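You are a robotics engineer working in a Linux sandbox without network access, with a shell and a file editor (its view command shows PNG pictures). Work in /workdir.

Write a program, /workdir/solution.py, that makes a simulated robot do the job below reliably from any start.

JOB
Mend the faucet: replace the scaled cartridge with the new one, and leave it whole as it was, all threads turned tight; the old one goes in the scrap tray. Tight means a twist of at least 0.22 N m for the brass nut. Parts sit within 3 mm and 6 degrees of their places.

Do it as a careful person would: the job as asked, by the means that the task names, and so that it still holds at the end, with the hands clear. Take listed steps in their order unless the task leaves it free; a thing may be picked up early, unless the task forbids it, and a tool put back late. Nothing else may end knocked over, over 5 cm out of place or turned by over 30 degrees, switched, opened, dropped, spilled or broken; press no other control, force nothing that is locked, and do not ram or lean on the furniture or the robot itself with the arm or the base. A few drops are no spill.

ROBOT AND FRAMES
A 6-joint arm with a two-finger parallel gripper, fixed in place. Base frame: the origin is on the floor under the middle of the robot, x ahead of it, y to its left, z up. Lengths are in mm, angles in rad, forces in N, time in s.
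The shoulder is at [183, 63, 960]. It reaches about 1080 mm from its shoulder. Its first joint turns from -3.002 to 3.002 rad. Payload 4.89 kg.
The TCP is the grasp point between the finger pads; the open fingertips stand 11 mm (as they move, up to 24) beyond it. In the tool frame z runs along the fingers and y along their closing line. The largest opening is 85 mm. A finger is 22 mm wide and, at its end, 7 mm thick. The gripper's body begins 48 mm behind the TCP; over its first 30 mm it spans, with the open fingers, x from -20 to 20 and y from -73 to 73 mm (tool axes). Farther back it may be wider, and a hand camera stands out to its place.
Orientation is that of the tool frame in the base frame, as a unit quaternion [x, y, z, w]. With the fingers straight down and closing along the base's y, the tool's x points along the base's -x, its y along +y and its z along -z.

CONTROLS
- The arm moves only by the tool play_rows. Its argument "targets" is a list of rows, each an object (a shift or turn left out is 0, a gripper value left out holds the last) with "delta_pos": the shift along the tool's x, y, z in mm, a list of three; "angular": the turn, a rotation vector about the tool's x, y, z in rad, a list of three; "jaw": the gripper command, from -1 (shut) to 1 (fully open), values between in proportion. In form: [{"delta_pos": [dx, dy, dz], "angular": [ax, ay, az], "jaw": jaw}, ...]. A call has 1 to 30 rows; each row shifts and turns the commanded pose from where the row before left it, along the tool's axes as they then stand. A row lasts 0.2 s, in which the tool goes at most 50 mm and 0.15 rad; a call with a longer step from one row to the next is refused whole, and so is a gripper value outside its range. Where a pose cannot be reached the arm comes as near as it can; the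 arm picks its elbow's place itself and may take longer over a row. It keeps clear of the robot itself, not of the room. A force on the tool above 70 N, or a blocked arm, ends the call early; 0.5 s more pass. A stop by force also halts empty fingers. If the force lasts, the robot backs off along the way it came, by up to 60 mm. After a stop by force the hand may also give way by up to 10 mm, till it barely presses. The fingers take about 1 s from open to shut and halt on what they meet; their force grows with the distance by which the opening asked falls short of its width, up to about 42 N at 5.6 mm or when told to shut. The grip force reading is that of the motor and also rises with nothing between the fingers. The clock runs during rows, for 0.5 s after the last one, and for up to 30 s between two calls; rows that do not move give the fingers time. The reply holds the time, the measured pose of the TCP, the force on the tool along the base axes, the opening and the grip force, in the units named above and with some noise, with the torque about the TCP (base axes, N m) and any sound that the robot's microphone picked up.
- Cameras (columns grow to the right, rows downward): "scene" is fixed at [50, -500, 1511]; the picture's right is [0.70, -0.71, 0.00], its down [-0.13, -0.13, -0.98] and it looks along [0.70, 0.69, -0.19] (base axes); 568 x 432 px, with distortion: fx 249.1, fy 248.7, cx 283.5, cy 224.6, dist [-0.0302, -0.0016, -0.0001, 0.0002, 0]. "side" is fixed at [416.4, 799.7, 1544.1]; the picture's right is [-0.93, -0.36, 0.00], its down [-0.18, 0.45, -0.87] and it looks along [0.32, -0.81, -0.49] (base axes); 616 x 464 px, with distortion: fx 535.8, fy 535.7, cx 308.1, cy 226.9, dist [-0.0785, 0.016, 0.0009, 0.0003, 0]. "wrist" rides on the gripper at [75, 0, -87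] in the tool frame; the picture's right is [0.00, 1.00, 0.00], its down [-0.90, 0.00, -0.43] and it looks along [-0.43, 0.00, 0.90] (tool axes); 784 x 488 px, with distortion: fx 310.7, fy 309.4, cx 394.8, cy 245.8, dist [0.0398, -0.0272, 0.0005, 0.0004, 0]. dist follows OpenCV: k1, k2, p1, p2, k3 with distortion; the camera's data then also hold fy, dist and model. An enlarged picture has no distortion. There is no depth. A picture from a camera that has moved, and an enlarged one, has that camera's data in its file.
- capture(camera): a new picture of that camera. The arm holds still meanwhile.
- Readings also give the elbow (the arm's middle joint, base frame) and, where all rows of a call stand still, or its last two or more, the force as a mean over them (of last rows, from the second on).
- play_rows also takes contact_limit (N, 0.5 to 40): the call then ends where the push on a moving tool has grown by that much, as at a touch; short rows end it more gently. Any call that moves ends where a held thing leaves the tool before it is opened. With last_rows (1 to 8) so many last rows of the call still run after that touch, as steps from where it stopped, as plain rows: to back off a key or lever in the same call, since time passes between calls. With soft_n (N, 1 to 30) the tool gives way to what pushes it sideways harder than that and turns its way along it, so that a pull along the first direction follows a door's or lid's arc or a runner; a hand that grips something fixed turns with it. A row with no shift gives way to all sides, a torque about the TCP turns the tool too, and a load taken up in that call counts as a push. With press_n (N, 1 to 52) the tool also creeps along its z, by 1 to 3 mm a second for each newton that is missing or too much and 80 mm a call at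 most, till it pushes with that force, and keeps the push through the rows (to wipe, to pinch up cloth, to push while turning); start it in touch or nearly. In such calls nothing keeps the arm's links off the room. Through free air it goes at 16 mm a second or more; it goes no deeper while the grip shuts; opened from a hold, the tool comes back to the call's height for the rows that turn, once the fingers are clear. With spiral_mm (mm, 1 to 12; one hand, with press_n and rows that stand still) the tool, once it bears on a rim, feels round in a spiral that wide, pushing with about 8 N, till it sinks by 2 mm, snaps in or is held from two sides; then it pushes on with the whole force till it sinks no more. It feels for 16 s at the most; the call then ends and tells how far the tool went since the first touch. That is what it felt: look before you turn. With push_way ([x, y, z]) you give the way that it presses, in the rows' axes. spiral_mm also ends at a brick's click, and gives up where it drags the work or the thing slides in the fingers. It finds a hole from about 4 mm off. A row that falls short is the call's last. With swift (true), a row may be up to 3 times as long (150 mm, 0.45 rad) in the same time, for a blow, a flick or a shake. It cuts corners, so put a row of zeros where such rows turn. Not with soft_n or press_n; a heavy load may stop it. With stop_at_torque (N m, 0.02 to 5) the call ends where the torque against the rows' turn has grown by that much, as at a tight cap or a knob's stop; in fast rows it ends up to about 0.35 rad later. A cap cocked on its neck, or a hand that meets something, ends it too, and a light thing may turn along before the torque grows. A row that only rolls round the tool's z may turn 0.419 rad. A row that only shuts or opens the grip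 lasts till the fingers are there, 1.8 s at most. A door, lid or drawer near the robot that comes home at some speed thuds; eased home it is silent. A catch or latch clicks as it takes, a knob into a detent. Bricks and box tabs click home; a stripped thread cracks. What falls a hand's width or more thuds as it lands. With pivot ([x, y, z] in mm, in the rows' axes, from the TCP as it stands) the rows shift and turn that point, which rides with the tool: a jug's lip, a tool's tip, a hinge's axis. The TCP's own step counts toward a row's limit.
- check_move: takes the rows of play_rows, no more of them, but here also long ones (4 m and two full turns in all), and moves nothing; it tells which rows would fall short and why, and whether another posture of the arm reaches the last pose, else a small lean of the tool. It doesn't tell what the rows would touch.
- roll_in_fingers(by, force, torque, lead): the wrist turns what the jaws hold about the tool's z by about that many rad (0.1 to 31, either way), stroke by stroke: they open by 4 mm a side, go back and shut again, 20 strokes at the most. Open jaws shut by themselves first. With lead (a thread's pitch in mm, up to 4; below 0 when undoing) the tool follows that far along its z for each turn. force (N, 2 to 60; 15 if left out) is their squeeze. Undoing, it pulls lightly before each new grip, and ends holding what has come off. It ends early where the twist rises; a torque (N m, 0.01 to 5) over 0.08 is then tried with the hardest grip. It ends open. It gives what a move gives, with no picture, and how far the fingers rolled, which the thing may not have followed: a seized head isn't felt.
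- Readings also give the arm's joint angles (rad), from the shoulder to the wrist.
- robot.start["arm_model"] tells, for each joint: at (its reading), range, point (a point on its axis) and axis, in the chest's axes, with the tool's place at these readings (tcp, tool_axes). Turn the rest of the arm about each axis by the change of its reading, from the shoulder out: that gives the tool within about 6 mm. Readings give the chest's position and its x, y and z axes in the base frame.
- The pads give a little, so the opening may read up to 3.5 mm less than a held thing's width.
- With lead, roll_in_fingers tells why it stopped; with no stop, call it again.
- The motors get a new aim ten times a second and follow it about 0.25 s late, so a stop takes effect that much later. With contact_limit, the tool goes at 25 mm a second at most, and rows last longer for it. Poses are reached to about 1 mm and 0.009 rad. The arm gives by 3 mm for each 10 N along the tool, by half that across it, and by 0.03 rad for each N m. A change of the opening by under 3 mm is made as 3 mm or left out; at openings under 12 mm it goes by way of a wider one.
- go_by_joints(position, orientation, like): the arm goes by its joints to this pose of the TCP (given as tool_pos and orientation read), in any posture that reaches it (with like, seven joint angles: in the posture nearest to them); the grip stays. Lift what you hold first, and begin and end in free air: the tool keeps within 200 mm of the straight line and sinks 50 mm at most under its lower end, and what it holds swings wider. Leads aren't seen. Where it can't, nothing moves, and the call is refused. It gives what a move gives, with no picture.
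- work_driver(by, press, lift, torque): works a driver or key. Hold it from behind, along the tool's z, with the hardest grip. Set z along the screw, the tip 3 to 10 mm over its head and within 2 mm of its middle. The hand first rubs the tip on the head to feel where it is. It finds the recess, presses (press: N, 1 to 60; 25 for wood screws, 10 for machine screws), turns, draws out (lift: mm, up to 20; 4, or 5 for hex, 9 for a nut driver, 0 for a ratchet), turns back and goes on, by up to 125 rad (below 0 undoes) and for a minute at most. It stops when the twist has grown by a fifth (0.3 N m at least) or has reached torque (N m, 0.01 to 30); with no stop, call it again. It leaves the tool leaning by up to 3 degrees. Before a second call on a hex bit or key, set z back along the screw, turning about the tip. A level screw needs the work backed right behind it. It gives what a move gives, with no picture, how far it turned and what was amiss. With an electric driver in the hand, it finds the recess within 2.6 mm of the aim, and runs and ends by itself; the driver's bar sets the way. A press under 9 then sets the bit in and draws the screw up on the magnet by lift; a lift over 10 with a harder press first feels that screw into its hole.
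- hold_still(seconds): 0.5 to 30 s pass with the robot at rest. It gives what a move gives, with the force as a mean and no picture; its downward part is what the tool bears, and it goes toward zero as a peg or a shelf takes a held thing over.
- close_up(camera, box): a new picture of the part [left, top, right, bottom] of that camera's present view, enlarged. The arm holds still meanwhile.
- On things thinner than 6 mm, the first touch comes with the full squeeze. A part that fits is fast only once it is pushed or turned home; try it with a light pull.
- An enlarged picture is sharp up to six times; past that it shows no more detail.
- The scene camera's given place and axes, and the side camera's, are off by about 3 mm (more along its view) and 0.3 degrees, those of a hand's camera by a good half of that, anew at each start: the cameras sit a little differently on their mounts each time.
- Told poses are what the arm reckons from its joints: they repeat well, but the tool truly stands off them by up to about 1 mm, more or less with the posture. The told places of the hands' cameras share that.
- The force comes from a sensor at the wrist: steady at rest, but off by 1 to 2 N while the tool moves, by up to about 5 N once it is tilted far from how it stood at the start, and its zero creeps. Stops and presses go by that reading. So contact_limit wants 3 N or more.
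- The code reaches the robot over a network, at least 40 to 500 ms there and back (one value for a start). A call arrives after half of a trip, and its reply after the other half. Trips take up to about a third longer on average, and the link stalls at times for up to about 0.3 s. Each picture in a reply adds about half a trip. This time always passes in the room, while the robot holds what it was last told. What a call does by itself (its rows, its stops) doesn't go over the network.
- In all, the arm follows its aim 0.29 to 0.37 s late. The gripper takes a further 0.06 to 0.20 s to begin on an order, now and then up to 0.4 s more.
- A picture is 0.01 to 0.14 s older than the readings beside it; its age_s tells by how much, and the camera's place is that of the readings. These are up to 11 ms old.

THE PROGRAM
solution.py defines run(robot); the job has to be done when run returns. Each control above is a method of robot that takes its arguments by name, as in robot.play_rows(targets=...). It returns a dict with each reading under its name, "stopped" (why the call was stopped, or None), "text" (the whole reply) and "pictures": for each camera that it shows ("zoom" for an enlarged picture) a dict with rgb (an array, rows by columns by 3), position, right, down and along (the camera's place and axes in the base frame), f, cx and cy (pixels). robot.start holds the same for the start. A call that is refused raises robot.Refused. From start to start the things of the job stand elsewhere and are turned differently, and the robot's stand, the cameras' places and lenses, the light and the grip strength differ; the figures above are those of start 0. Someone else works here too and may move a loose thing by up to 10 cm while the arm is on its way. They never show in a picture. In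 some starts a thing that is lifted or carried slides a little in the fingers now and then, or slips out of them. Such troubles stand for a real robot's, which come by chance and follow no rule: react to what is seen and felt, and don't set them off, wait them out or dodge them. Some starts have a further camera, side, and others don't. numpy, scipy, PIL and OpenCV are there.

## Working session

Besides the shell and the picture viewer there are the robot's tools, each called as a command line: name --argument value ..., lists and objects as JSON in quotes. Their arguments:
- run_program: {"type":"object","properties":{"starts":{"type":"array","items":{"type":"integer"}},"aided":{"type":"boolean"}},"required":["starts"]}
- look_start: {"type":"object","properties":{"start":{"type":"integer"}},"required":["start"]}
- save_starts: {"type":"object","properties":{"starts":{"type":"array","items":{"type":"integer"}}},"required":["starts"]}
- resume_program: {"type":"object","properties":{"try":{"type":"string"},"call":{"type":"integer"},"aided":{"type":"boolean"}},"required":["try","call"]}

Start 0 reads:
clock: 0.0
tool_pos: [321.8, -217.0, 1328.1]
orientation: [0.0, 1.0, 0.0, 0.0]
wrist_force: [0.0, 0.2, 0.0]
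torque: [-0.03, 0.0, 0.0]
opening: 85.1
grasp_force: 0.0
joint angles: [-1.096, -0.293, 0.0, 1.318, 1.026, 1.571, -1.096]
elbow: [10.1, 111.9, 1367.1]
chest position: [0.1, 0.1, 960.2]
chest axes: [[1.0, -0.0004, 0.0], [0.0004, 1.0, 0.0], [0.0, 0.0, 1.0]]
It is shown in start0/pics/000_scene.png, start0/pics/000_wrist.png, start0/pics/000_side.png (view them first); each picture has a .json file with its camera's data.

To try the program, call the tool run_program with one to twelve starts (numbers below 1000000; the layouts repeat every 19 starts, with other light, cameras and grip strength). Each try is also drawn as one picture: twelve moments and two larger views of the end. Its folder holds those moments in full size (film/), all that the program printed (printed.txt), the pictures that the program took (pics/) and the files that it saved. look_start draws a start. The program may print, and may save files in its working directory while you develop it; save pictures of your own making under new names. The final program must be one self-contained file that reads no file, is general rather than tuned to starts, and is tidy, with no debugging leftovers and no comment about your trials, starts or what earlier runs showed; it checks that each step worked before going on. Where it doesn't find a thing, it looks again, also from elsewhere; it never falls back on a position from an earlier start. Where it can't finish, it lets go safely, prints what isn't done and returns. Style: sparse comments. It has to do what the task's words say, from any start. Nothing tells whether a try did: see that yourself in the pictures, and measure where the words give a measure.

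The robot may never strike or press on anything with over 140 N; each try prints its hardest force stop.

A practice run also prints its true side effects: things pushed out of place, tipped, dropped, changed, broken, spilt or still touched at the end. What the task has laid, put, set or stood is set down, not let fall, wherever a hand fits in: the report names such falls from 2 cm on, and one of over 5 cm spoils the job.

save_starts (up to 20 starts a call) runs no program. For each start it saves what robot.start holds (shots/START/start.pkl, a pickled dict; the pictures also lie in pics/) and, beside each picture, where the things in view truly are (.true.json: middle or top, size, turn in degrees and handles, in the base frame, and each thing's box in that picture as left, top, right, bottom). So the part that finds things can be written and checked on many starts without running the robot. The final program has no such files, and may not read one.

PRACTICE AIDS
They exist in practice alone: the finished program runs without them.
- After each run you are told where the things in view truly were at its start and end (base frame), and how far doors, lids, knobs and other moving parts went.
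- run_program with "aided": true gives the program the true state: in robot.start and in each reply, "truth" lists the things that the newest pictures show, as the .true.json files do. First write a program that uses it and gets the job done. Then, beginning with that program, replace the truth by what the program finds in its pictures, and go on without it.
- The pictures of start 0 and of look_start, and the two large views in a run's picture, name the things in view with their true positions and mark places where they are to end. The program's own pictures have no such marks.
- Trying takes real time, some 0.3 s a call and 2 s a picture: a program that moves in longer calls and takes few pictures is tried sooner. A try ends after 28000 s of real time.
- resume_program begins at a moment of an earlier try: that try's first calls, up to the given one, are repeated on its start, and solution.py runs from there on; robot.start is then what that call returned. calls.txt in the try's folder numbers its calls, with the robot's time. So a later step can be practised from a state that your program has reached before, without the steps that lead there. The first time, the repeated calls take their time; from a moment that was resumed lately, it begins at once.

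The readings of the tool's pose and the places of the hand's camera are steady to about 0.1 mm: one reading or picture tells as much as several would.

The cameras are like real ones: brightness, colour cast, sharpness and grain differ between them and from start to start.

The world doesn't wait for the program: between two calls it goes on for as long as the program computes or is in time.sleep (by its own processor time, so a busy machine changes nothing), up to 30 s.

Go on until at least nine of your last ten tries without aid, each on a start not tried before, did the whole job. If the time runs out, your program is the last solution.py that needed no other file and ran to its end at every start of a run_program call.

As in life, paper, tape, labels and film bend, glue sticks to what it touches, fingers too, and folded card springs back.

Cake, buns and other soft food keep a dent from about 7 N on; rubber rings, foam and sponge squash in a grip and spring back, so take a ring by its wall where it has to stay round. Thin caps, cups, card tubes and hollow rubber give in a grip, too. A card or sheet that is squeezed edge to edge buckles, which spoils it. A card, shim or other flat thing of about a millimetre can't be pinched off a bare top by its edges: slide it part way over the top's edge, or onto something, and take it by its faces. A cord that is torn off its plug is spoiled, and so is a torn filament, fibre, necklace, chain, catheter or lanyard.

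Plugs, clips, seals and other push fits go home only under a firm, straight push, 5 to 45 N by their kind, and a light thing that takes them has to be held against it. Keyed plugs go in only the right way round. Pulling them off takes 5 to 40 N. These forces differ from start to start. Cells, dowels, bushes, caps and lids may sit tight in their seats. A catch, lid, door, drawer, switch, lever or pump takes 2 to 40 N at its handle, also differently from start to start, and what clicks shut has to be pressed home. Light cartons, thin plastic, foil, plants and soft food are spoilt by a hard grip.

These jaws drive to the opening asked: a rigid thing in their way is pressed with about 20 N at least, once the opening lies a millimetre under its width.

```bash
cd /workdir; ls -laR . | head -50; for f in start0/pics/*.json; do echo $f; cat $f; echo; done; nproc; python3 -V
```

```text
.:
total 16
drwxr-xr-x  4 agent agent 4096 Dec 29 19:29 .
drwxr-xr-x 22 root  root  4096 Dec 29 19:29 ..
drwxr-xr-x  2 agent agent 4096 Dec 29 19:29 pics
drwxr-xr-x  3 agent agent 4096 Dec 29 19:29 start0

./pics:
total 8
drwxr-xr-x 2 agent agent 4096 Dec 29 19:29 .
drwxr-xr-x 4 agent agent 4096 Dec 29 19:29 ..

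./start0:
total 12
drwxr-xr-x 3 agent agent 4096 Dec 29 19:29 .
drwxr-xr-x 4 agent agent 4096 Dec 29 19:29 ..
drwxr-xr-x 2 agent agent 4096 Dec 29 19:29 pics

./start0/pics:
total 1208
drwxr-xr-x 2 agent agent   4096 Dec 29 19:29 .
drwxr-xr-x 3 agent agent   4096 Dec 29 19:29 ..
-rw-r--r-- 1 agent agent    276 Jan  1  1970 000_scene.json
-rw-r--r-- 1 agent agent 311956 Jan  1  1970 000_scene.png
-rw-r--r-- 1 agent agent    273 Jan  1  1970 000_side.json
-rw-r--r-- 1 agent agent 441802 Jan  1  1970 000_side.png
-rw-r--r-- 1 agent agent    274 Jan  1  1970 000_wrist.json
-rw-r--r-- 1 agent agent 458735 Jan  1  1970 000_wrist.png
start0/pics/000_scene.json
{"position": [50.0, -500.0, 1511.0], "right": [0.7005, -0.7137, 0.0], "down": [-0.1332, -0.1308, -0.9824], "along": [0.7011, 0.6882, -0.1867], "f": 249.1, "cx": 283.5, "cy": 224.6, "fy": 248.7, "dist": [-0.0302, -0.0016, -0.0001, 0.0002, 0], "model": "radial", "age_s": 0.033}
start0/pics/000_side.json
{"position": [416.4, 799.7, 1544.1], "right": [-0.9323, -0.3616, 0.0], "down": [-0.1764, 0.4548, -0.873], "along": [0.3157, -0.8139, -0.4878], "f": 535.8, "cx": 308.1, "cy": 226.9, "fy": 535.7, "dist": [-0.0785, 0.016, 0.0009, 0.0003, 0], "model": "radial", "age_s": 0.033}
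start0/pics/000_wrist.json
{"position": [246.4, -217.2, 1414.8], "right": [-0.0006, 1.0, -0.0019], "down": [0.9029, 0.0014, 0.4299], "along": [0.4299, -0.0014, -0.9029], "f": 310.7, "cx": 394.8, "cy": 245.8, "fy": 309.4, "dist": [0.0398, -0.0272, 0.0005, 0.0004, 0], "model": "radial", "age_s": 0.039}
2
Python 3.13.15
```

View /workdir/start0/pics/000_scene.png

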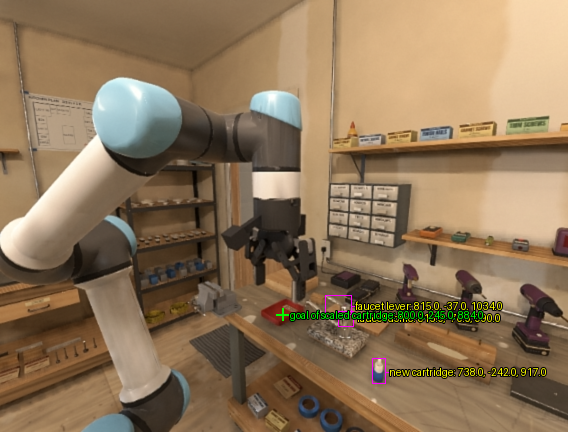

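View /workdir/start0/pics/000_wrist.png

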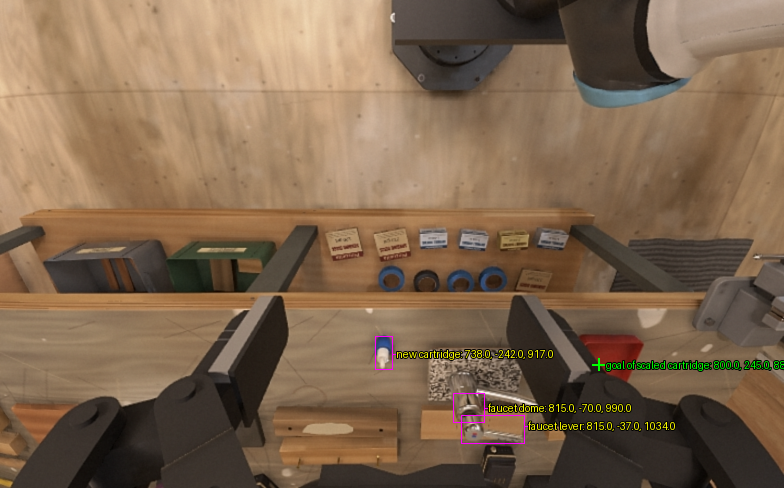

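View /workdir/start0/pics/000_side.png

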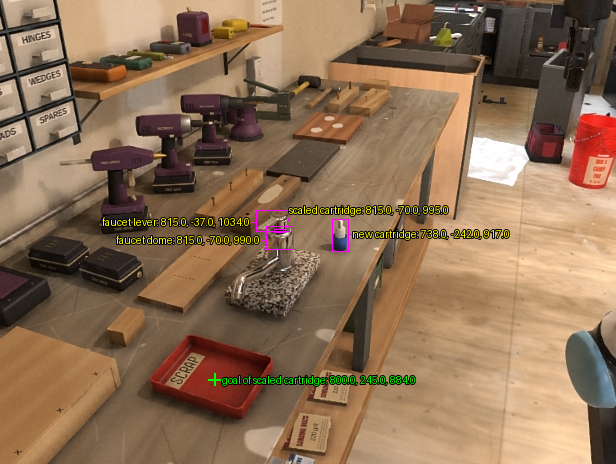

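save_starts --starts '[0,1,2,3,4,5,6,7,8,9,10,11,12,13,14,15,16,17,18]'

```text
shots/0: start.pkl, pics/000_scene.true.json, pics/000_wrist.true.json, pics/000_side.true.json
shots/1: start.pkl, pics/000_scene.true.json, pics/000_wrist.true.json, pics/000_side.true.json
shots/2: start.pkl, pics/000_scene.true.json, pics/000_wrist.true.json, pics/000_side.true.json
shots/3: start.pkl, pics/000_scene.true.json, pics/000_wrist.true.json, pics/000_side.true.json
shots/4: start.pkl, pics/000_scene.true.json, pics/000_wrist.true.json, pics/000_side.true.json
shots/5: start.pkl, pics/000_scene.true.json, pics/000_wrist.true.json, pics/000_side.true.json
shots/6: start.pkl, pics/000_scene.true.json, pics/000_wrist.true.json, pics/000_side.true.json
shots/7: start.pkl, pics/000_scene.true.json, pics/000_wrist.true.json, pics/000_side.true.json
shots/8: start.pkl, pics/000_scene.true.json, pics/000_wrist.true.json, pics/000_side.true.json
shots/9: start.pkl, pics/000_scene.true.json, pics/000_wrist.true.json, pics/000_side.true.json
shots/10: start.pkl, pics/000_scene.true.json, pics/000_wrist.true.json, pics/000_side.true.json
shots/11: start.pkl, pics/000_scene.true.json, pics/000_wrist.true.json, pics/000_side.true.json
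shots/12: start.pkl, pics/000_scene.true.json, pics/000_wrist.true.json, pics/000_side.true.json
shots/13: start.pkl, pics/000_scene.true.json, pics/000_wrist.true.json, pics/000_side.true.json
shots/14: start.pkl, pics/000_scene.true.json, pics/000_wrist.true.json, pics/000_side.true.json
shots/15: start.pkl, pics/000_scene.true.json, pics/000_wrist.true.json, pics/000_side.true.json
shots/16: start.pkl, pics/000_scene.true.json, pics/000_wrist.true.json, pics/000_side.true.json
shots/17: start.pkl, pics/000_scene.true.json, pics/000_wrist.true.json, pics/000_side.true.json
shots/18: start.pkl, pics/000_scene.true.json, pics/000_wrist.true.json, pics/000_side.true.json
```

```bash
cd /workdir; ls shots/0 shots/0/pics; for f in shots/0/pics/*.true.json; do echo $f; cat $f; echo; done; python3 -c "
import pickle
d=pickle.load(open('shots/0/start.pkl','rb'))
for k,v in d.items():
    if k=='pictures':
        for c,p in v.items():
            print(c,{a:(b if a!='rgb' else b.shape) for a,b in p.items()})
    else: print(k,repr(v))
"
```

```text
shots/0:
pics
start.pkl

shots/0/pics:
000_scene.json
000_scene.png
000_scene.true.json
000_side.json
000_side.png
000_side.true.json
000_wrist.json
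000_wrist.png
000_wrist.true.json
shots/0/pics/000_scene.true.json
{"time_s": 0.0, "things": [{"name": "new cartridge", "centre": [738.0, -242.0, 917.0], "size": [35.0, 35.0, 74.0], "yaw": 56.0, "tilt": 0, "foot_top_z": [880.0, 954.0], "box": [372, 358, 385, 383]}, {"name": "faucet dome", "centre": [815.0, -70.0, 990.0], "size": [55.0, 55.0, 32.0], "yaw": -90.0, "tilt": 0, "foot_top_z": [974.0, 1006.0], "box": [338, 311, 353, 326]}, {"name": "faucet lever", "centre": [815.0, -37.0, 1034.0], "size": [108.0, 40.0, 37.0], "yaw": -90.0, "tilt": 0, "foot_top_z": [1015.0, 1052.0], "box": [325, 295, 351, 314]}, {"name": "scaled cartridge", "centre": [815.0, -70.0, 995.0], "size": [35.0, 35.0, 74.0], "yaw": -90.0, "tilt": 0, "foot_top_z": [958.0, 1032.0]}, {"name": "scrap tray", "top": [800.0, 245.0, 884.0], "size": [158.0, 114.0], "yaw": 0.0}]}
shots/0/pics/000_side.true.json
{"time_s": 0.0, "things": [{"name": "new cartridge", "centre": [738.0, -242.0, 917.0], "size": [35.0, 35.0, 74.0], "yaw": 56.0, "tilt": 0, "foot_top_z": [880.0, 954.0], "box": [332, 219, 348, 251]}, {"name": "faucet dome", "centre": [815.0, -70.0, 990.0], "size": [55.0, 55.0, 32.0], "yaw": -90.0, "tilt": 0, "foot_top_z": [974.0, 1006.0], "box": [266, 226, 293, 249]}, {"name": "faucet lever", "centre": [815.0, -37.0, 1034.0], "size": [108.0, 40.0, 37.0], "yaw": -90.0, "tilt": 0, "foot_top_z": [1015.0, 1052.0], "box": [256, 210, 289, 231]}, {"name": "scaled cartridge", "centre": [815.0, -70.0, 995.0], "size": [35.0, 35.0, 74.0], "yaw": -90.0, "tilt": 0, "foot_top_z": [958.0, 1032.0], "box": [274, 229, 285, 232]}, {"name": "scrap tray", "top": [800.0, 245.0, 884.0], "size": [158.0, 114.0], "yaw": 0.0}]}
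shots/0/pics/000_wrist.true.json
{"time_s": 0.0, "things": [{"name": "new cartridge", "centre": [738.0, -242.0, 917.0], "size": [35.0, 35.0, 74.0], "yaw": 56.0, "tilt": 0, "foot_top_z": [880.0, 954.0], "box": [375, 336, 392, 369]}, {"name": "faucet dome", "centre": [815.0, -70.0, 990.0], "size": [55.0, 55.0, 32.0], "yaw": -90.0, "tilt": 0, "foot_top_z": [974.0, 1006.0], "box": [453, 393, 484, 422]}, {"name": "faucet lever", "centre": [815.0, -37.0, 1034.0], "size": [108.0, 40.0, 37.0], "yaw": -90.0, "tilt": 0, "foot_top_z": [1015.0, 1052.0], "box": [461, 415, 524, 443]}, {"name": "scaled cartridge", "centre": [815.0, -70.0, 995.0], "size": [35.0, 35.0, 74.0], "yaw": -90.0, "tilt": 0, "foot_top_z": [958.0, 1032.0]}, {"name": "scrap tray", "top": [800.0, 245.0, 884.0], "size": [158.0, 114.0], "yaw": 0.0}]}
stopped None
text 'clock: 0.0\ntool_pos: [321.8, -217.0, 1328.1]\norientation: [0.0, 1.0, 0.0, 0.0]\nwrist_force: [0.0, 0.2, 0.0]\ntorque: [-0.03, 0.0, 0.0]\nopening: 85.1\ngrasp_force: 0.0\njoint angles: [-1.096, -0.293, 0.0, 1.318, 1.026, 1.571, -1.096]\nelbow: [10.1, 111.9, 1367.1]\nchest position: [0.1, 0.1, 960.2]\nchest axes: [[1.0, -0.0004, 0.0], [0.0004, 1.0, 0.0], [0.0, 0.0, 1.0]]'
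clock 0.0
tool_pos [321.8, -217.0, 1328.1]
orientation [0.0, 1.0, 0.0, 0.0]
wrist_force [0.0, 0.2, 0.0]
torque [-0.03, 0.0, 0.0]
opening 85.1
grasp_force 0.0
joint angles [-1.096, -0.293, 0.0, 1.318, 1.026, 1.571, -1.096]
elbow [10.1, 111.9, 1367.1]
chest position [0.1, 0.1, 960.2]
chest axes [[1.0, -0.0004, 0.0], [0.0004, 1.0, 0.0], [0.0, 0.0, 1.0]]
scene {'position': array([  50., -500., 1511.]), 'right': array([ 0.7005, -0.7137,  0.    ]), 'down': array([-0.1332, -0.1308, -0.9824]), 'along': array([ 0.7011,  0.6882, -0.1867]), 'f': 249.1, 'cx': 283.5, 'cy': 224.6, 'fy': 248.7, 'dist': array([-0.0302, -0.0016, -0.0001,  0.0002,  0.    ]), 'model': 'radial', 'age_s': 0.033, 'rgb': (432, 568, 3)}
wrist {'position': array([ 246.4, -217.2, 1414.8]), 'right': array([-6.0e-04,  1.0e+00, -1.9e-03]), 'down': array([0.9029, 0.0014, 0.4299]), 'along': array([ 0.4299, -0.0014, -0.9029]), 'f': 310.7, 'cx': 394.8, 'cy': 245.8, 'fy': 309.4, 'dist': array([ 0.0398, -0.0272,  0.0005,  0.0004,  0.    ]), 'model': 'radial', 'age_s': 0.039, 'rgb': (488, 784, 3)}
side {'position': array([ 416.4,  799.7, 1544.1]), 'right': array([-0.9323, -0.3616,  0.    ]), 'down': array([-0.1764,  0.4548, -0.873 ]), 'along': array([ 0.3157, -0.8139, -0.4878]), 'f': 535.8, 'cx': 308.1, 'cy': 226.9, 'fy': 535.7, 'dist': array([-0.0785,  0.016 ,  0.0009,  0.0003,  0.    ]), 'model': 'radial', 'age_s': 0.033, 'rgb': (464, 616, 3)}
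arm_model {'at': [-1.09676, -0.29304, 0.0, 1.31842, 1.0259, 1.5708, -1.09642], 'range': [[-2.96706, 2.96706], [-1.65806, 1.95477], [0.0, 0.0], [0.03491, 2.86234], [-1.15192, 4.76475], [-2.96706, 2.96706], [-3.05433, 3.05433]], 'point': [[60.0, 0.0, 0.0], [182.8, 63.0, 0.0], [182.8, 63.0, 0.0], [10.2, 112.4, 406.9], [163.2, -185.7, 610.2], [276.2, -127.7, 610.2], [321.8, -216.8, 510.3]], 'axis': [[0.0, 0.0, 1.0], [0.8897, 0.4566, 0.0], [0.0, 0.0, 0.0], [0.8897, 0.4566, 0.0], [-0.8897, -0.4566, 0.0], [-0.4566, 0.8897, -0.0005], [0.0002, -0.0004, -1.0]], 'slides': [False, False, False, False, False, False, False], 'tcp': [321.9, -216.8, 368.2], 'tool_axes': [[-1.0, 0.0003, -0.0002], [0.0003, 1.0, -0.0004], [0.0002, -0.0004, -1.0]]}
```

```bash
cd /workdir; python3 -c "
import pickle,json,glob
for s in range(19):
    d=pickle.load(open(f'shots/{s}/start.pkl','rb'))
    th={}
    for f in glob.glob(f'shots/{s}/pics/*.true.json'):
        for t in json.load(open(f))['things']: th[t['name']]=t
    print(s,d['tool_pos'],d['orientation'],d['chest position'],list(d['pictures']), d['arm_model']['point'][1], d['joint angles'])
    for n,t in th.items(): print('    ',n,t.get('centre',t.get('top')),t['size'],t['yaw'],t.get('foot_top_z'))
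    for c,p in d['pictures'].items(): print('       ',c,p['position'],p['along'],p['f'],p['rgb'].shape)
"
```

```text
0 [321.8, -217.0, 1328.1] [0.0, 1.0, 0.0, 0.0] [0.1, 0.1, 960.2] ['scene', 'wrist', 'side'] [182.8, 63.0, 0.0] [-1.096, -0.293, 0.0, 1.318, 1.026, 1.571, -1.096]
     new cartridge [738.0, -242.0, 917.0] [35.0, 35.0, 74.0] 56.0 [880.0, 954.0]
     faucet dome [815.0, -70.0, 990.0] [55.0, 55.0, 32.0] -90.0 [974.0, 1006.0]
     faucet lever [815.0, -37.0, 1034.0] [108.0, 40.0, 37.0] -90.0 [1015.0, 1052.0]
     scaled cartridge [815.0, -70.0, 995.0] [35.0, 35.0, 74.0] -90.0 [958.0, 1032.0]
     scrap tray [800.0, 245.0, 884.0] [158.0, 114.0] 0.0 None
        scene [  50. -500. 1511.] [ 0.7011  0.6882 -0.1867] 249.1 (432, 568, 3)
        wrist [ 246.4 -217.2 1414.8] [ 0.4299 -0.0014 -0.9029] 310.7 (488, 784, 3)
        side [ 416.4  799.7 1544.1] [ 0.3157 -0.8139 -0.4878] 535.8 (464, 616, 3)
1 [387.6, -16.7, 1331.4] [0.0, 1.0, 0.0, 0.0] [-0.0, 0.2, 960.2] ['scene', 'wrist', 'side'] [122.7, 122.9, 0.0] [-0.471, -0.314, 0.0, 1.321, 1.005, 1.571, -0.471]
     new cartridge [810.0, -197.0, 917.0] [35.0, 35.0, 74.0] 142.0 [880.0, 954.0]
     faucet dome [765.0, -70.0, 990.0] [55.0, 55.0, 32.0] -90.0 [974.0, 1006.0]
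     faucet lever [765.0, -36.0, 1034.0] [108.0, 40.0, 37.0] -90.0 [1015.0, 1052.0]
     scrap tray [750.0, 245.0, 884.0] [158.0, 114.0] 0.0 None
        scene [ 220.  -500.  1510.9] [ 0.5357  0.5849 -0.609 ] 267.8 (432, 568, 3)
        wrist [ 312.2  -16.7 1417.9] [ 4.306e-01 -7.000e-04 -9.026e-01] 310.7 (488, 784, 3)
        side [ 748.1 -879.5 1892.8] [-0.1297  0.7122 -0.6899] 582.5 (464, 616, 3)
2 [139.4, 453.3, 1255.1] [0.0, 1.0, 0.0, 0.0] [-0.3, 0.0, 959.9] ['scene', 'wrist', 'side'] [-63.1, 62.4, 0.0] [1.101, -0.082, 0.0, 1.358, 1.276, 1.571, 1.101]
     new cartridge [756.0, 399.0, 917.0] [35.0, 35.0, 74.0] -156.0 [880.0, 954.0]
     faucet dome [661.0, 492.0, 990.0] [55.0, 55.0, 32.0] -45.0 [974.0, 1006.0]
     faucet lever [637.0, 515.0, 1034.0] [108.0, 40.0, 37.0] -45.0 [1015.0, 1052.0]
     scrap tray [428.0, 704.0, 884.0] [158.0, 114.0] 45.0 NoneTraceback (most recent call last):
  File "<string>", line 9, in <module>
    for n,t in th.items(): print('    ',n,t.get('centre',t.get('top')),t['size'],t['yaw'],t.get('foot_top_z'))
                                                                       ~^^^^^^^^
KeyError: 'size'
```

```bash
cd /workdir; mkdir -p my; python3 -c "
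import cv2,numpy as np
for cam in ['wrist','scene','side']:
  ims=[cv2.resize(cv2.imread(f'shots/{s}/pics/000_{cam}.png'),(490,320),interpolation=cv2.INTER_AREA) for s in range(19)]
  ims.append(ims[0]*0)
  cv2.imwrite(f'my/all_{cam}.png',np.vstack([np.hstack(ims[i*4:i*4+4]) for i in range(5)]))
"
```

```text
(no output)
```

```bash
cd /workdir; python3 -c "
import pickle,json,glob
for s in range(2,19):
    d=pickle.load(open(f'shots/{s}/start.pkl','rb'))
    th={}
    for f in glob.glob(f'shots/{s}/pics/*.true.json'):
        for t in json.load(open(f))['things']: th[t['name']]=t
    print(s,d['tool_pos'],d['orientation'],list(d['pictures']), d['arm_model']['point'][1], d['joint angles'][0], d['pictures']['scene']['position'],d['pictures']['scene']['along'])
    for n,t in th.items(): 
        if n in ('faucet dome','scaled cartridge'): continue
        print('    ',n,t.get('centre',t.get('top')),t.get('yaw'),t.get('foot_top_z')) if 'size' in t else print('    ',t)
"
```

```text
2 [139.4, 453.3, 1255.1] [0.0, 1.0, 0.0, 0.0] ['scene', 'wrist', 'side'] [-63.1, 62.4, 0.0] 1.101 [ 400.  -650.  1670.9] [ 0.2522  0.7399 -0.6237]
     new cartridge [756.0, 399.0, 917.0] -156.0 [880.0, 954.0]
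     faucet lever [637.0, 515.0, 1034.0] -45.0 [1015.0, 1052.0]
     scrap tray [428.0, 704.0, 884.0] 45.0 None
     {'name': 'vice screw bar', 'centre': [39.0, 675.0, 926.0], 'handles': [[37.0, 674.0, 926.0]], 'moves': 'turns', 'axis': [-0.71, -0.71, 0.0], 'pivot': [50.0, 687.0, 926.0], 'now': -0.0, 'shut_open': [0.0, 200.0], 'box': [116, 193, 140, 203]}
     {'name': 'vice jaw', 'centre': [91.0, 728.0, 950.0], 'moves': 'slides', 'axis': [-0.71, -0.71, 0.0], 'now': -0.0, 'shut_open': [0.0, 80.0], 'box': [121, 174, 146, 200]}
3 [32.0, 386.4, 1304.5] [0.0, 1.0, 0.0, 0.0] ['scene', 'wrist', 'side'] [-72.6, 38.3, 0.0] 1.29 [  50.  -650.  1670.9] [-0.1747  0.8205 -0.5444]
     new cartridge [721.0, 461.0, 917.0] -66.0 [880.0, 954.0]
     faucet lever [566.0, 515.0, 1034.0] -45.0 [1015.0, 1052.0]
     scrap tray [357.0, 704.0, 884.0] 45.0 None
4 [383.0, 62.5, 1329.0] [0.0, 1.0, 0.0, 0.0] ['scene', 'wrist', 'side'] [91.2, 134.4, 0.0] -0.229 [  50.  -650.  1670.9] [ 0.0427  0.7364 -0.6752]
     new cartridge [812.0, 423.0, 917.0] 167.0 [880.0, 954.0]
     faucet lever [673.0, 551.0, 1034.0] -45.0 [1015.0, 1052.0]
     scrap tray [463.0, 739.0, 884.0] 45.0 None
5 [440.1, -132.4, 1285.3] [0.0, 1.0, 0.0, 0.0] ['scene', 'wrist', 'side'] [146.2, 107.8, 0.0] -0.675 [ 400.  -500.  1670.9] [ 0.0869  0.3479 -0.9335]
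     new cartridge [414.0, -635.0, 917.0] 127.0 [880.0, 954.0]
     faucet lever [480.0, -460.0, 1034.0] -135.0 [1015.0, 1052.0]
     scrap tray [668.0, -251.0, 884.0] -45.0 None
6 [0.5, 388.2, 1290.1] [0.0, 1.0, -0.001, 0.0] ['scene', 'wrist', 'side'] [-75.4, 26.9, 0.0] 1.375 [ 400.  -650.  1510.9] [-0.1709  0.9795 -0.1061]
     new cartridge [448.0, 384.0, 917.0] 134.0 [880.0, 954.0]
     faucet lever [496.0, 515.0, 1034.0] -45.0 [1015.0, 1052.0]
     scrap tray [286.0, 704.0, 884.0] 45.0 None
7 [359.5, 145.1, 1280.7] [0.0, 1.0, -0.001, 0.001] ['scene', 'wrist', 'side'] [54.8, 137.9, 0.0] 0.037 [  50. -650. 1511.] [-0.1569  0.8891 -0.4299]
     new cartridge [683.0, 452.0, 917.0] -159.0 [880.0, 954.0]
     faucet lever [531.0, 551.0, 1034.0] -45.0 [1015.0, 1052.0]
     scrap tray [322.0, 739.0, 884.0] 45.0 None
8 [292.5, -372.8, 1327.2] [0.0, 1.0, 0.001, 0.0] ['scene', 'wrist', 'side'] [193.8, 33.8, 0.0] -1.323 [  50.  -650.  1670.9] [ 0.3668  0.3581 -0.8586]
     new cartridge [354.0, -549.0, 917.0] -68.0 [880.0, 954.0]
     faucet lever [515.0, -425.0, 1034.0] -135.0 [1015.0, 1052.0]
     scrap tray [704.0, -216.0, 884.0] -45.0 None
9 [211.5, 452.3, 1235.5] [0.0, 1.0, 0.0, 0.0] ['scene', 'wrist', 'side'] [-53.3, 78.9, 0.0] 0.963 [  50. -650. 1511.] [-0.0843  0.9709 -0.2242]
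     new cartridge [795.0, 464.0, 917.0] -53.0 [880.0, 954.0]
     faucet lever [637.0, 586.0, 1034.0] -45.0 [1015.0, 1052.0]
     scrap tray [428.0, 774.0, 884.0] 45.0 None
10 [258.1, 289.8, 1336.4] [0.0, 1.0, 0.0, 0.0] ['scene', 'wrist', 'side'] [-15.6, 115.5, 0.0] 0.579 [  50.  -650.  1510.9] [ 0.0101  0.9929 -0.1185]
     new cartridge [738.0, 473.0, 917.0] -90.0 [880.0, 954.0]
     faucet lever [602.0, 551.0, 1034.0] -45.0 [1015.0, 1052.0]
     scrap tray [392.0, 739.0, 884.0] 45.0 None
11 [308.6, 402.9, 1245.4] [0.0, 1.0, 0.0, 0.001] ['scene', 'wrist', 'side'] [-32.1, 102.7, 0.0] 0.731 [ 220. -650. 1511.] [-0.3215  0.9429 -0.0876]
     new cartridge [735.0, 373.0, 917.0] -155.0 [880.0, 954.0]
     faucet lever [602.0, 551.0, 1034.0] -45.0 [1015.0, 1052.0]
     scrap tray [392.0, 739.0, 884.0] 45.0 None
12 [459.5, 116.9, 1266.7] [0.0, 1.0, 0.0, 0.0] ['scene', 'wrist', 'side'] [65.9, 137.9, 0.0] -0.042 [ 400. -650. 1511.] [-0.2905  0.6869 -0.6662]
     new cartridge [630.0, -286.0, 917.0] -93.0 [880.0, 954.0]
     faucet lever [665.0, -37.0, 1034.0] -90.0 [1015.0, 1052.0]
     scrap tray [650.0, 245.0, 894.0] 0.0 [880.0, 908.0]
     kitchen faucet [665.0, -5.0, 942.0] -90.0 [880.0, 1004.0]
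13 [231.4, 311.5, 1285.2] [0.0, 1.0, 0.001, 0.0] ['scene', 'wrist', 'side'] [-26.9, 107.2, 0.0] 0.681 [  50.  -500.  1510.9] [ 0.735   0.5987 -0.3182]
     new cartridge [619.0, 458.0, 917.0] -67.0 [880.0, 954.0]
     faucet lever [602.0, 621.0, 1034.0] -45.0 [1015.0, 1052.0]
     scrap tray [392.0, 810.0, 884.0] 45.0 None
14 [285.4, 262.5, 1332.8] [0.0, 1.0, 0.001, 0.0] ['scene', 'wrist', 'side'] [-1.6, 123.5, 0.0] 0.463 [  50. -500. 1511.] [ 0.5499  0.7072 -0.4444]
     new cartridge [694.0, 258.0, 917.0] 135.0 [880.0, 954.0]
     faucet lever [602.0, 480.0, 1034.0] -45.0 [1015.0, 1052.0]
     scrap tray [392.0, 668.0, 884.0] 45.0 None
15 [142.4, 360.4, 1310.1] [-0.001, 1.0, 0.001, -0.001] ['scene', 'wrist', 'side'] [-54.1, 77.6, 0.0] 0.974 [ 220.  -650.  1510.9] [-0.0079  0.9726 -0.2325]
     new cartridge [709.0, 366.0, 917.0] 54.0 [880.0, 954.0]
     faucet lever [637.0, 515.0, 1034.0] -45.0 [1015.0, 1052.0]
     scrap tray [428.0, 704.0, 884.0] 45.0 None
16 [287.8, 339.1, 1269.2] [0.0, 1.0, 0.0, 0.001] ['scene', 'wrist', 'side'] [-23.0, 110.2, 0.0] 0.646 [  50. -650. 1511.] [-0.1385  0.9796 -0.1454]
     new cartridge [727.0, 494.0, 917.0] 104.0 [880.0, 954.0]
     faucet lever [531.0, 621.0, 1034.0] -45.0 [1015.0, 1052.0]
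     scrap tray [322.0, 810.0, 884.0] 45.0 None
17 [460.1, 114.5, 1269.8] [-0.001, 1.0, 0.0, 0.0] ['scene', 'wrist', 'side'] [66.7, 137.8, 0.0] -0.049 [  50.  -650.  1510.9] [ 0.2935  0.8629 -0.4114]
     new cartridge [786.0, 444.0, 917.0] -170.0 [880.0, 954.0]
     faucet lever [637.0, 515.0, 1034.0] -45.0 [1015.0, 1052.0]
     scrap tray [428.0, 704.0, 884.0] 45.0 None
18 [239.1, 306.1, 1334.9] [0.001, 1.0, 0.002, -0.001] ['scene', 'wrist', 'side'] [-23.6, 109.8, 0.0] 0.651 [  50.  -500.  1510.9] [ 0.7525  0.5628 -0.342 ]
     new cartridge [828.0, 390.0, 917.0] 6.0 [880.0, 954.0]
     faucet lever [637.0, 515.0, 1034.0] -45.0 [1015.0, 1052.0]
     scrap tray [428.0, 704.0, 884.0] 45.0 None
```

View /workdir/my/all_wrist.png

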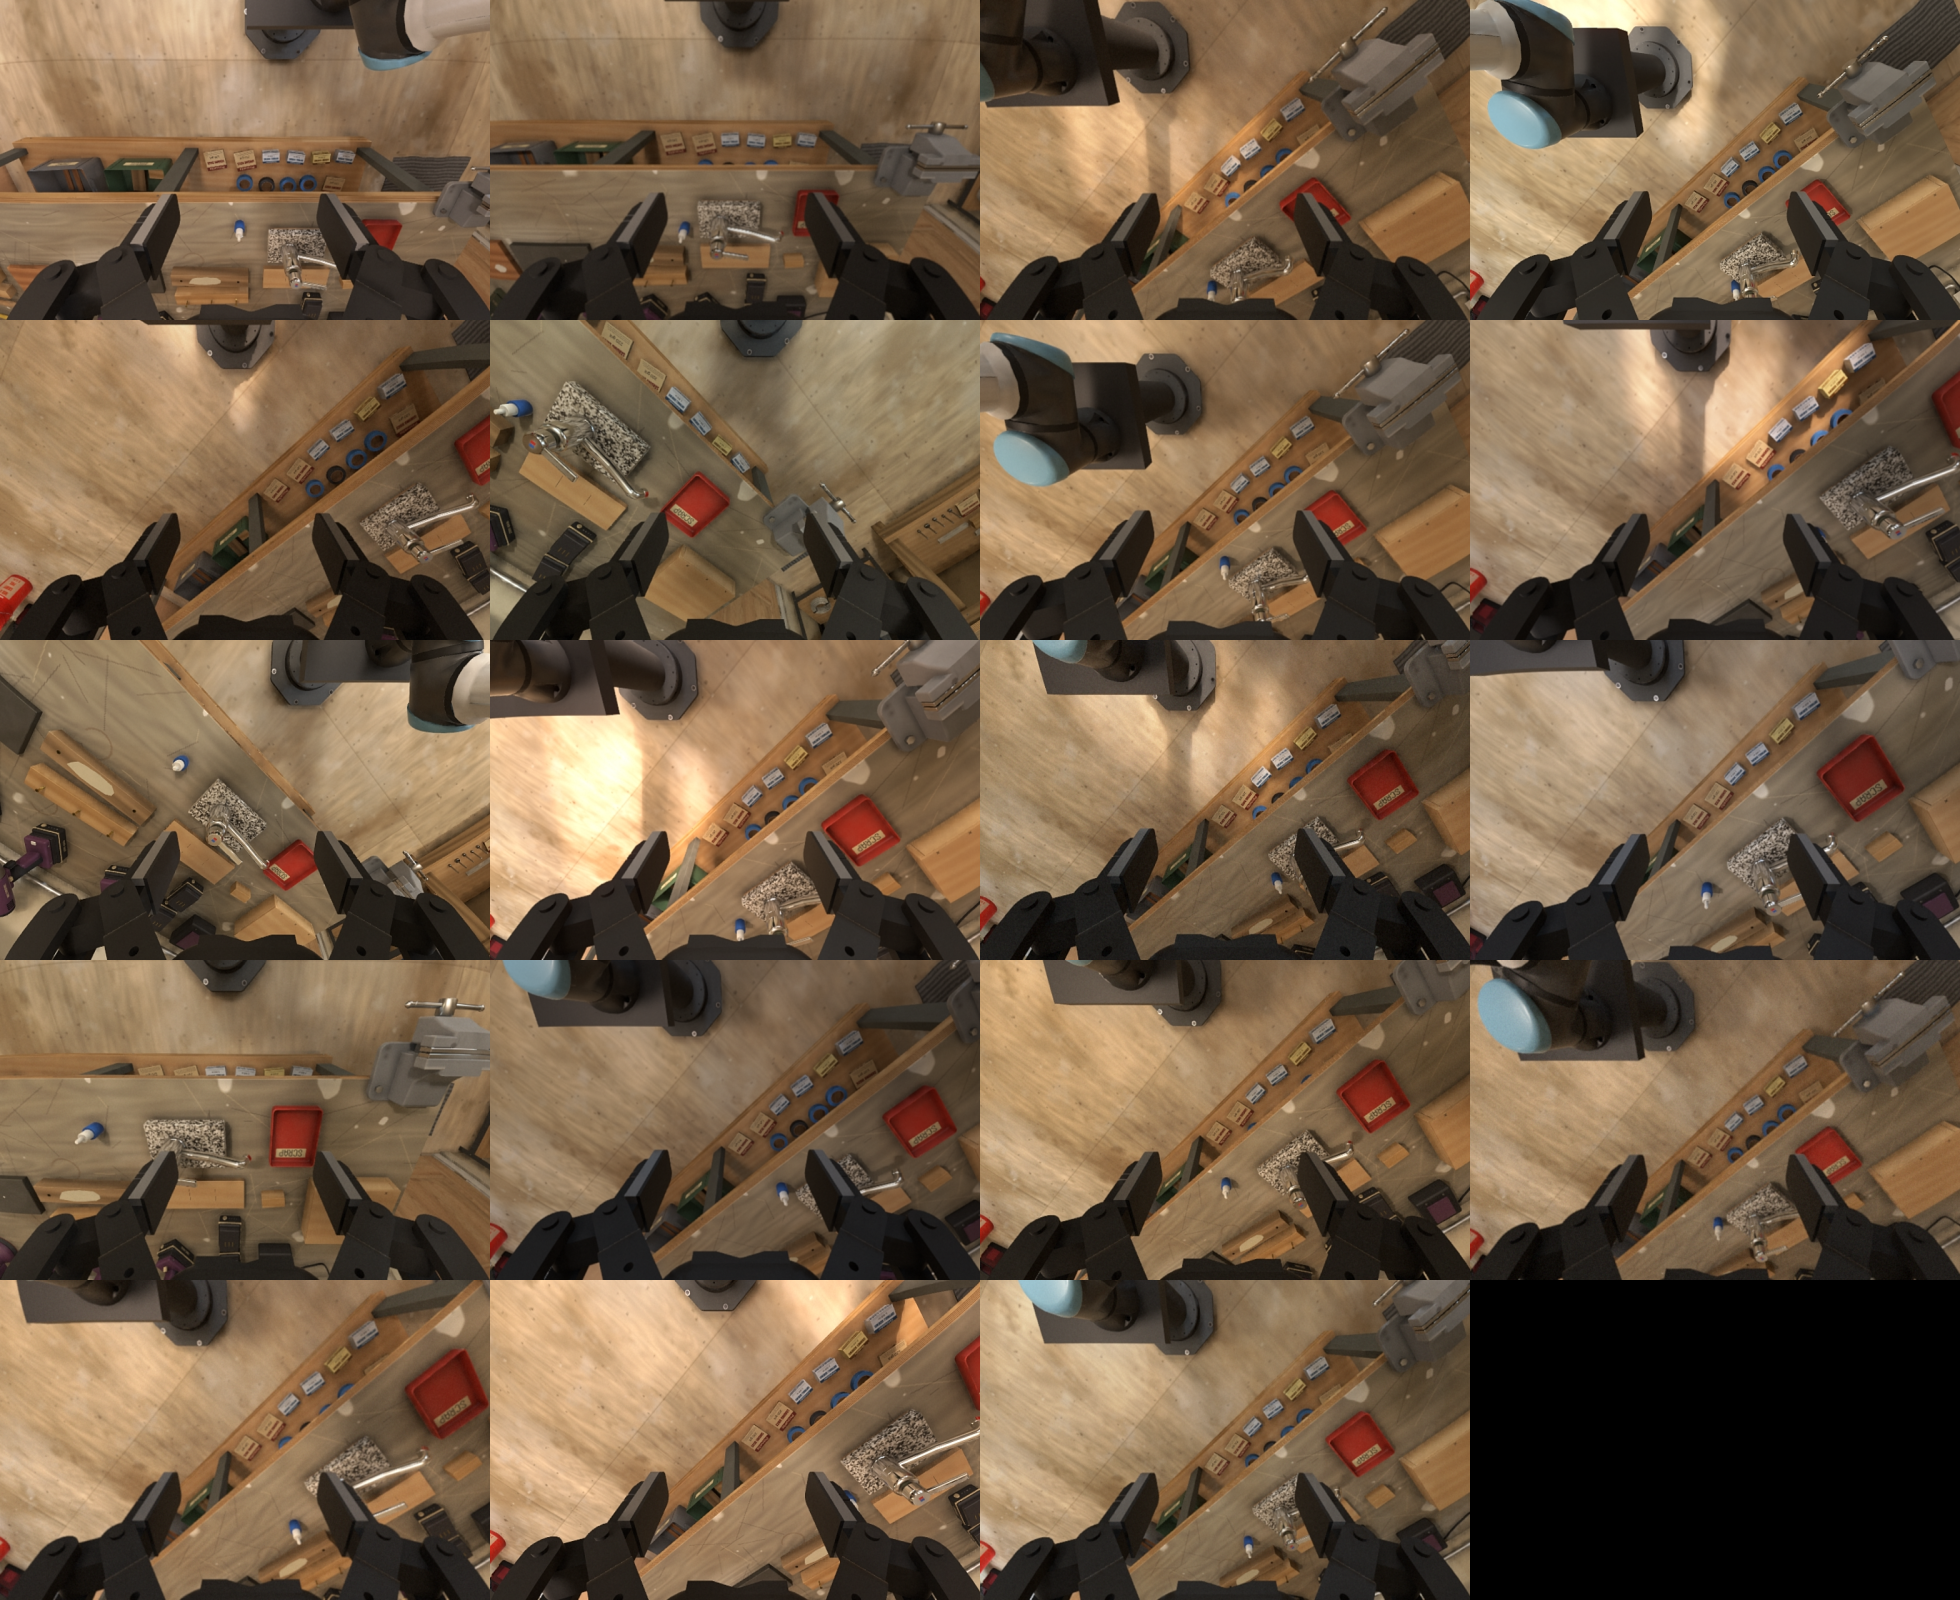

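View /workdir/my/all_scene.png

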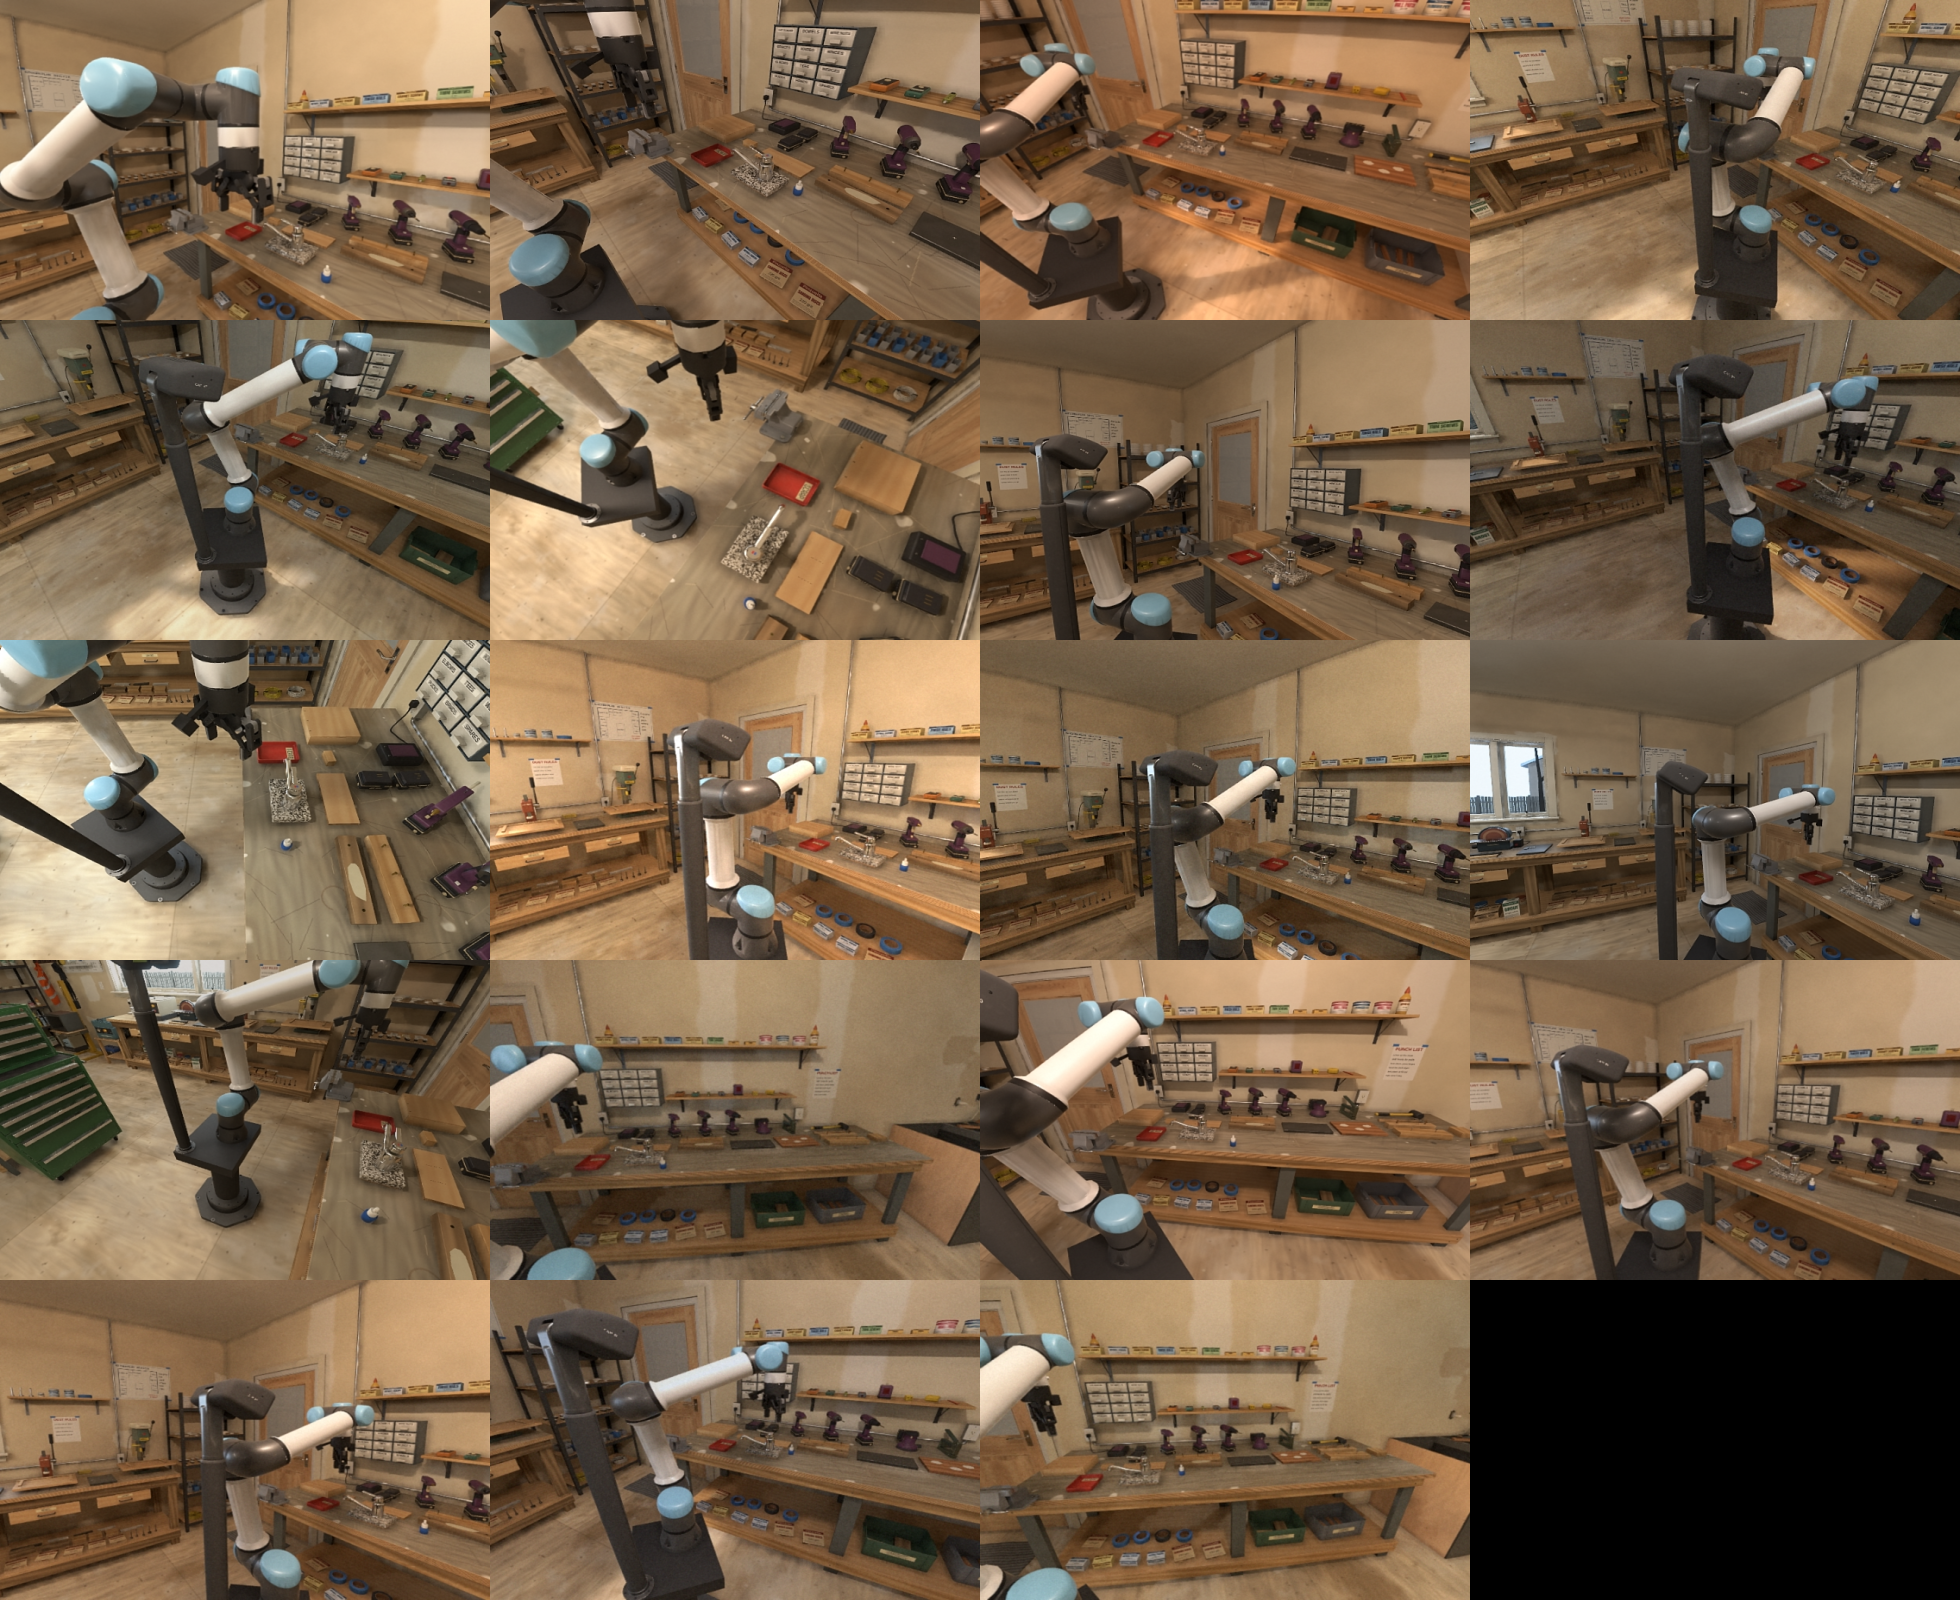

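```bash
cd /workdir; cat > lib.py <<'EOF'
import numpy as np, pickle
from scipy.spatial.transform import Rotation as Rot
Z=np.array([0,0,1.])
def down(yaw):
    # tool z down, tool x along heading yaw
    x=np.array([np.cos(yaw),np.sin(yaw),0]); z=-Z
    return np.column_stack([x,np.cross(z,x),z])
CAM=np.array([75,0,-87.]); CAL=np.array([-0.43,0,0.903])
def look_pose(target,dist,az,el):
    # camera at azimuth az / elevation el from the target, looking at it; hand below the camera line
    d=np.array([np.cos(az)*np.cos(el),np.sin(az)*np.cos(el),np.sin(el)])
    al=-d
    right=np.array([-np.sin(az),np.cos(az),0.]); 
    dn=np.cross(al,right)
    C=np.column_stack([right,dn,al])
    T=np.column_stack([[0,1,0],[-0.903,0,-0.43],CAL])
    R=Rot.from_matrix(C@T.T).as_matrix()
    return np.array(target)+dist*d-R@CAM,R
class Arm:
    def __init__(s,robot):
        s.r=robot; s.last=robot.start; s.n=0
    @property
    def p(s): return np.array(s.last['tool_pos'],float)
    @property
    def R(s): return Rot.from_quat(s.last['orientation']).as_matrix()
    def log(s,tag,r):
        s.last=r
        R=s.R
        print(f"{tag}: t={r['clock']} p={r['tool_pos']} yaw={np.degrees(np.arctan2(R[1,0],R[0,0])):.1f} tilt={np.degrees(np.arccos(-R[2,2])):.1f} F={r['wrist_force']} T={r['torque']} op={r['opening']} gf={r['grasp_force']} j6={r['joint angles'][-1]} stop={r['stopped']}")
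        extra=[l for l in r['text'].split('\n') if l.split(':')[0] not in ('clock','tool_pos','orientation','wrist_force','torque','opening','grasp_force','joint angles','elbow','chest position','chest axes')]
        if extra: print('     ',extra)
        return r
    def rows(s,p,R,step=45,astep=0.14,jaw=None,p0=None,R0=None):
        p0=s.p if p0 is None else p0; R0=s.R if R0 is None else R0
        rv=Rot.from_matrix(R0.T@R).as_rotvec(); d=np.array(p)-p0
        n=max(1,int(np.ceil(max(np.linalg.norm(d)/step,np.linalg.norm(rv)/astep))))
        out=[]
        for i in range(n):
            Ri=R0@Rot.from_rotvec(rv*i/n).as_matrix()
            row={'delta_pos':(Ri.T@d/n).tolist(),'angular':(rv/n).tolist()}
            if jaw is not None: row['jaw']=jaw
            out.append(row)
        return out
    def move(s,p,R=None,step=45,astep=0.14,jaw=None,tag='move',**kw):
        R=s.R if R is None else R
        rows=s.rows(p,R,step,astep,jaw)
        for i in range(0,len(rows),30):
            r=s.log(tag,s.r.play_rows(targets=rows[i:i+30],**kw))
            if r['stopped']: break
        return r
    def jaw(s,mm,n=1):
        j=float(np.clip(mm/42.5-1,-1,1))
        return s.log(f'jaw{mm}',s.r.play_rows(targets=[{'jaw':j}]*n))
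    def cap(s,cam='wrist'):
        r=s.r.capture(camera=cam); return r
    def zoom(s,pt,half,cam='wrist',pic=None):
        pic=pic or s.cap(cam)['pictures'][cam]
        v=np.array(pt)-pic['position']; z=v@pic['along']
        u=pic['cx']+pic['f']*(v@pic['right'])/z; w=pic['cy']+pic['f']*(v@pic['down'])/z
        h=half*pic['f']/z
        return s.r.close_up(camera=cam,box=[int(u-h),int(w-h),int(u+h),int(w+h)])
def truth(r,name):
    for t in r['truth']:
        if t['name']==name: return t
EOF
cat > solution.py <<'EOF'
import sys; sys.path.insert(0,'/workdir')
from lib import *
def run(robot):
    a=Arm(robot)
    print(robot.start['truth'])
    F=np.array([815,-70,995.]); N=np.array([738,-242,917.])
    r=robot.close_up(camera='scene',box=[20,80,120,160])
    print({k:(v if k!='rgb' else v.shape) for k,v in r['pictures']['zoom'].items()})
    print(r.keys(), r['text'])
    robot.close_up(camera='side',box=[210,190,370,320])
    a.move([600,-100,1250],down(np.pi))
    for az,el in [(np.pi,0.35),(np.pi+0.8,0.6),(np.pi,1.3)]:
        p,R=look_pose(F,260,az,el)
        r=a.move(p,R)
        print(r['pictures'].keys())
        r=a.zoom(F,90); print(r['truth'])
    for az,el in [(np.pi,1.4),(np.pi,0.5)]:
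        p,R=look_pose(N,220,az,el)
        a.move(p,R)
        a.zoom(N,50)
EOF
```

```text
(no output)
```

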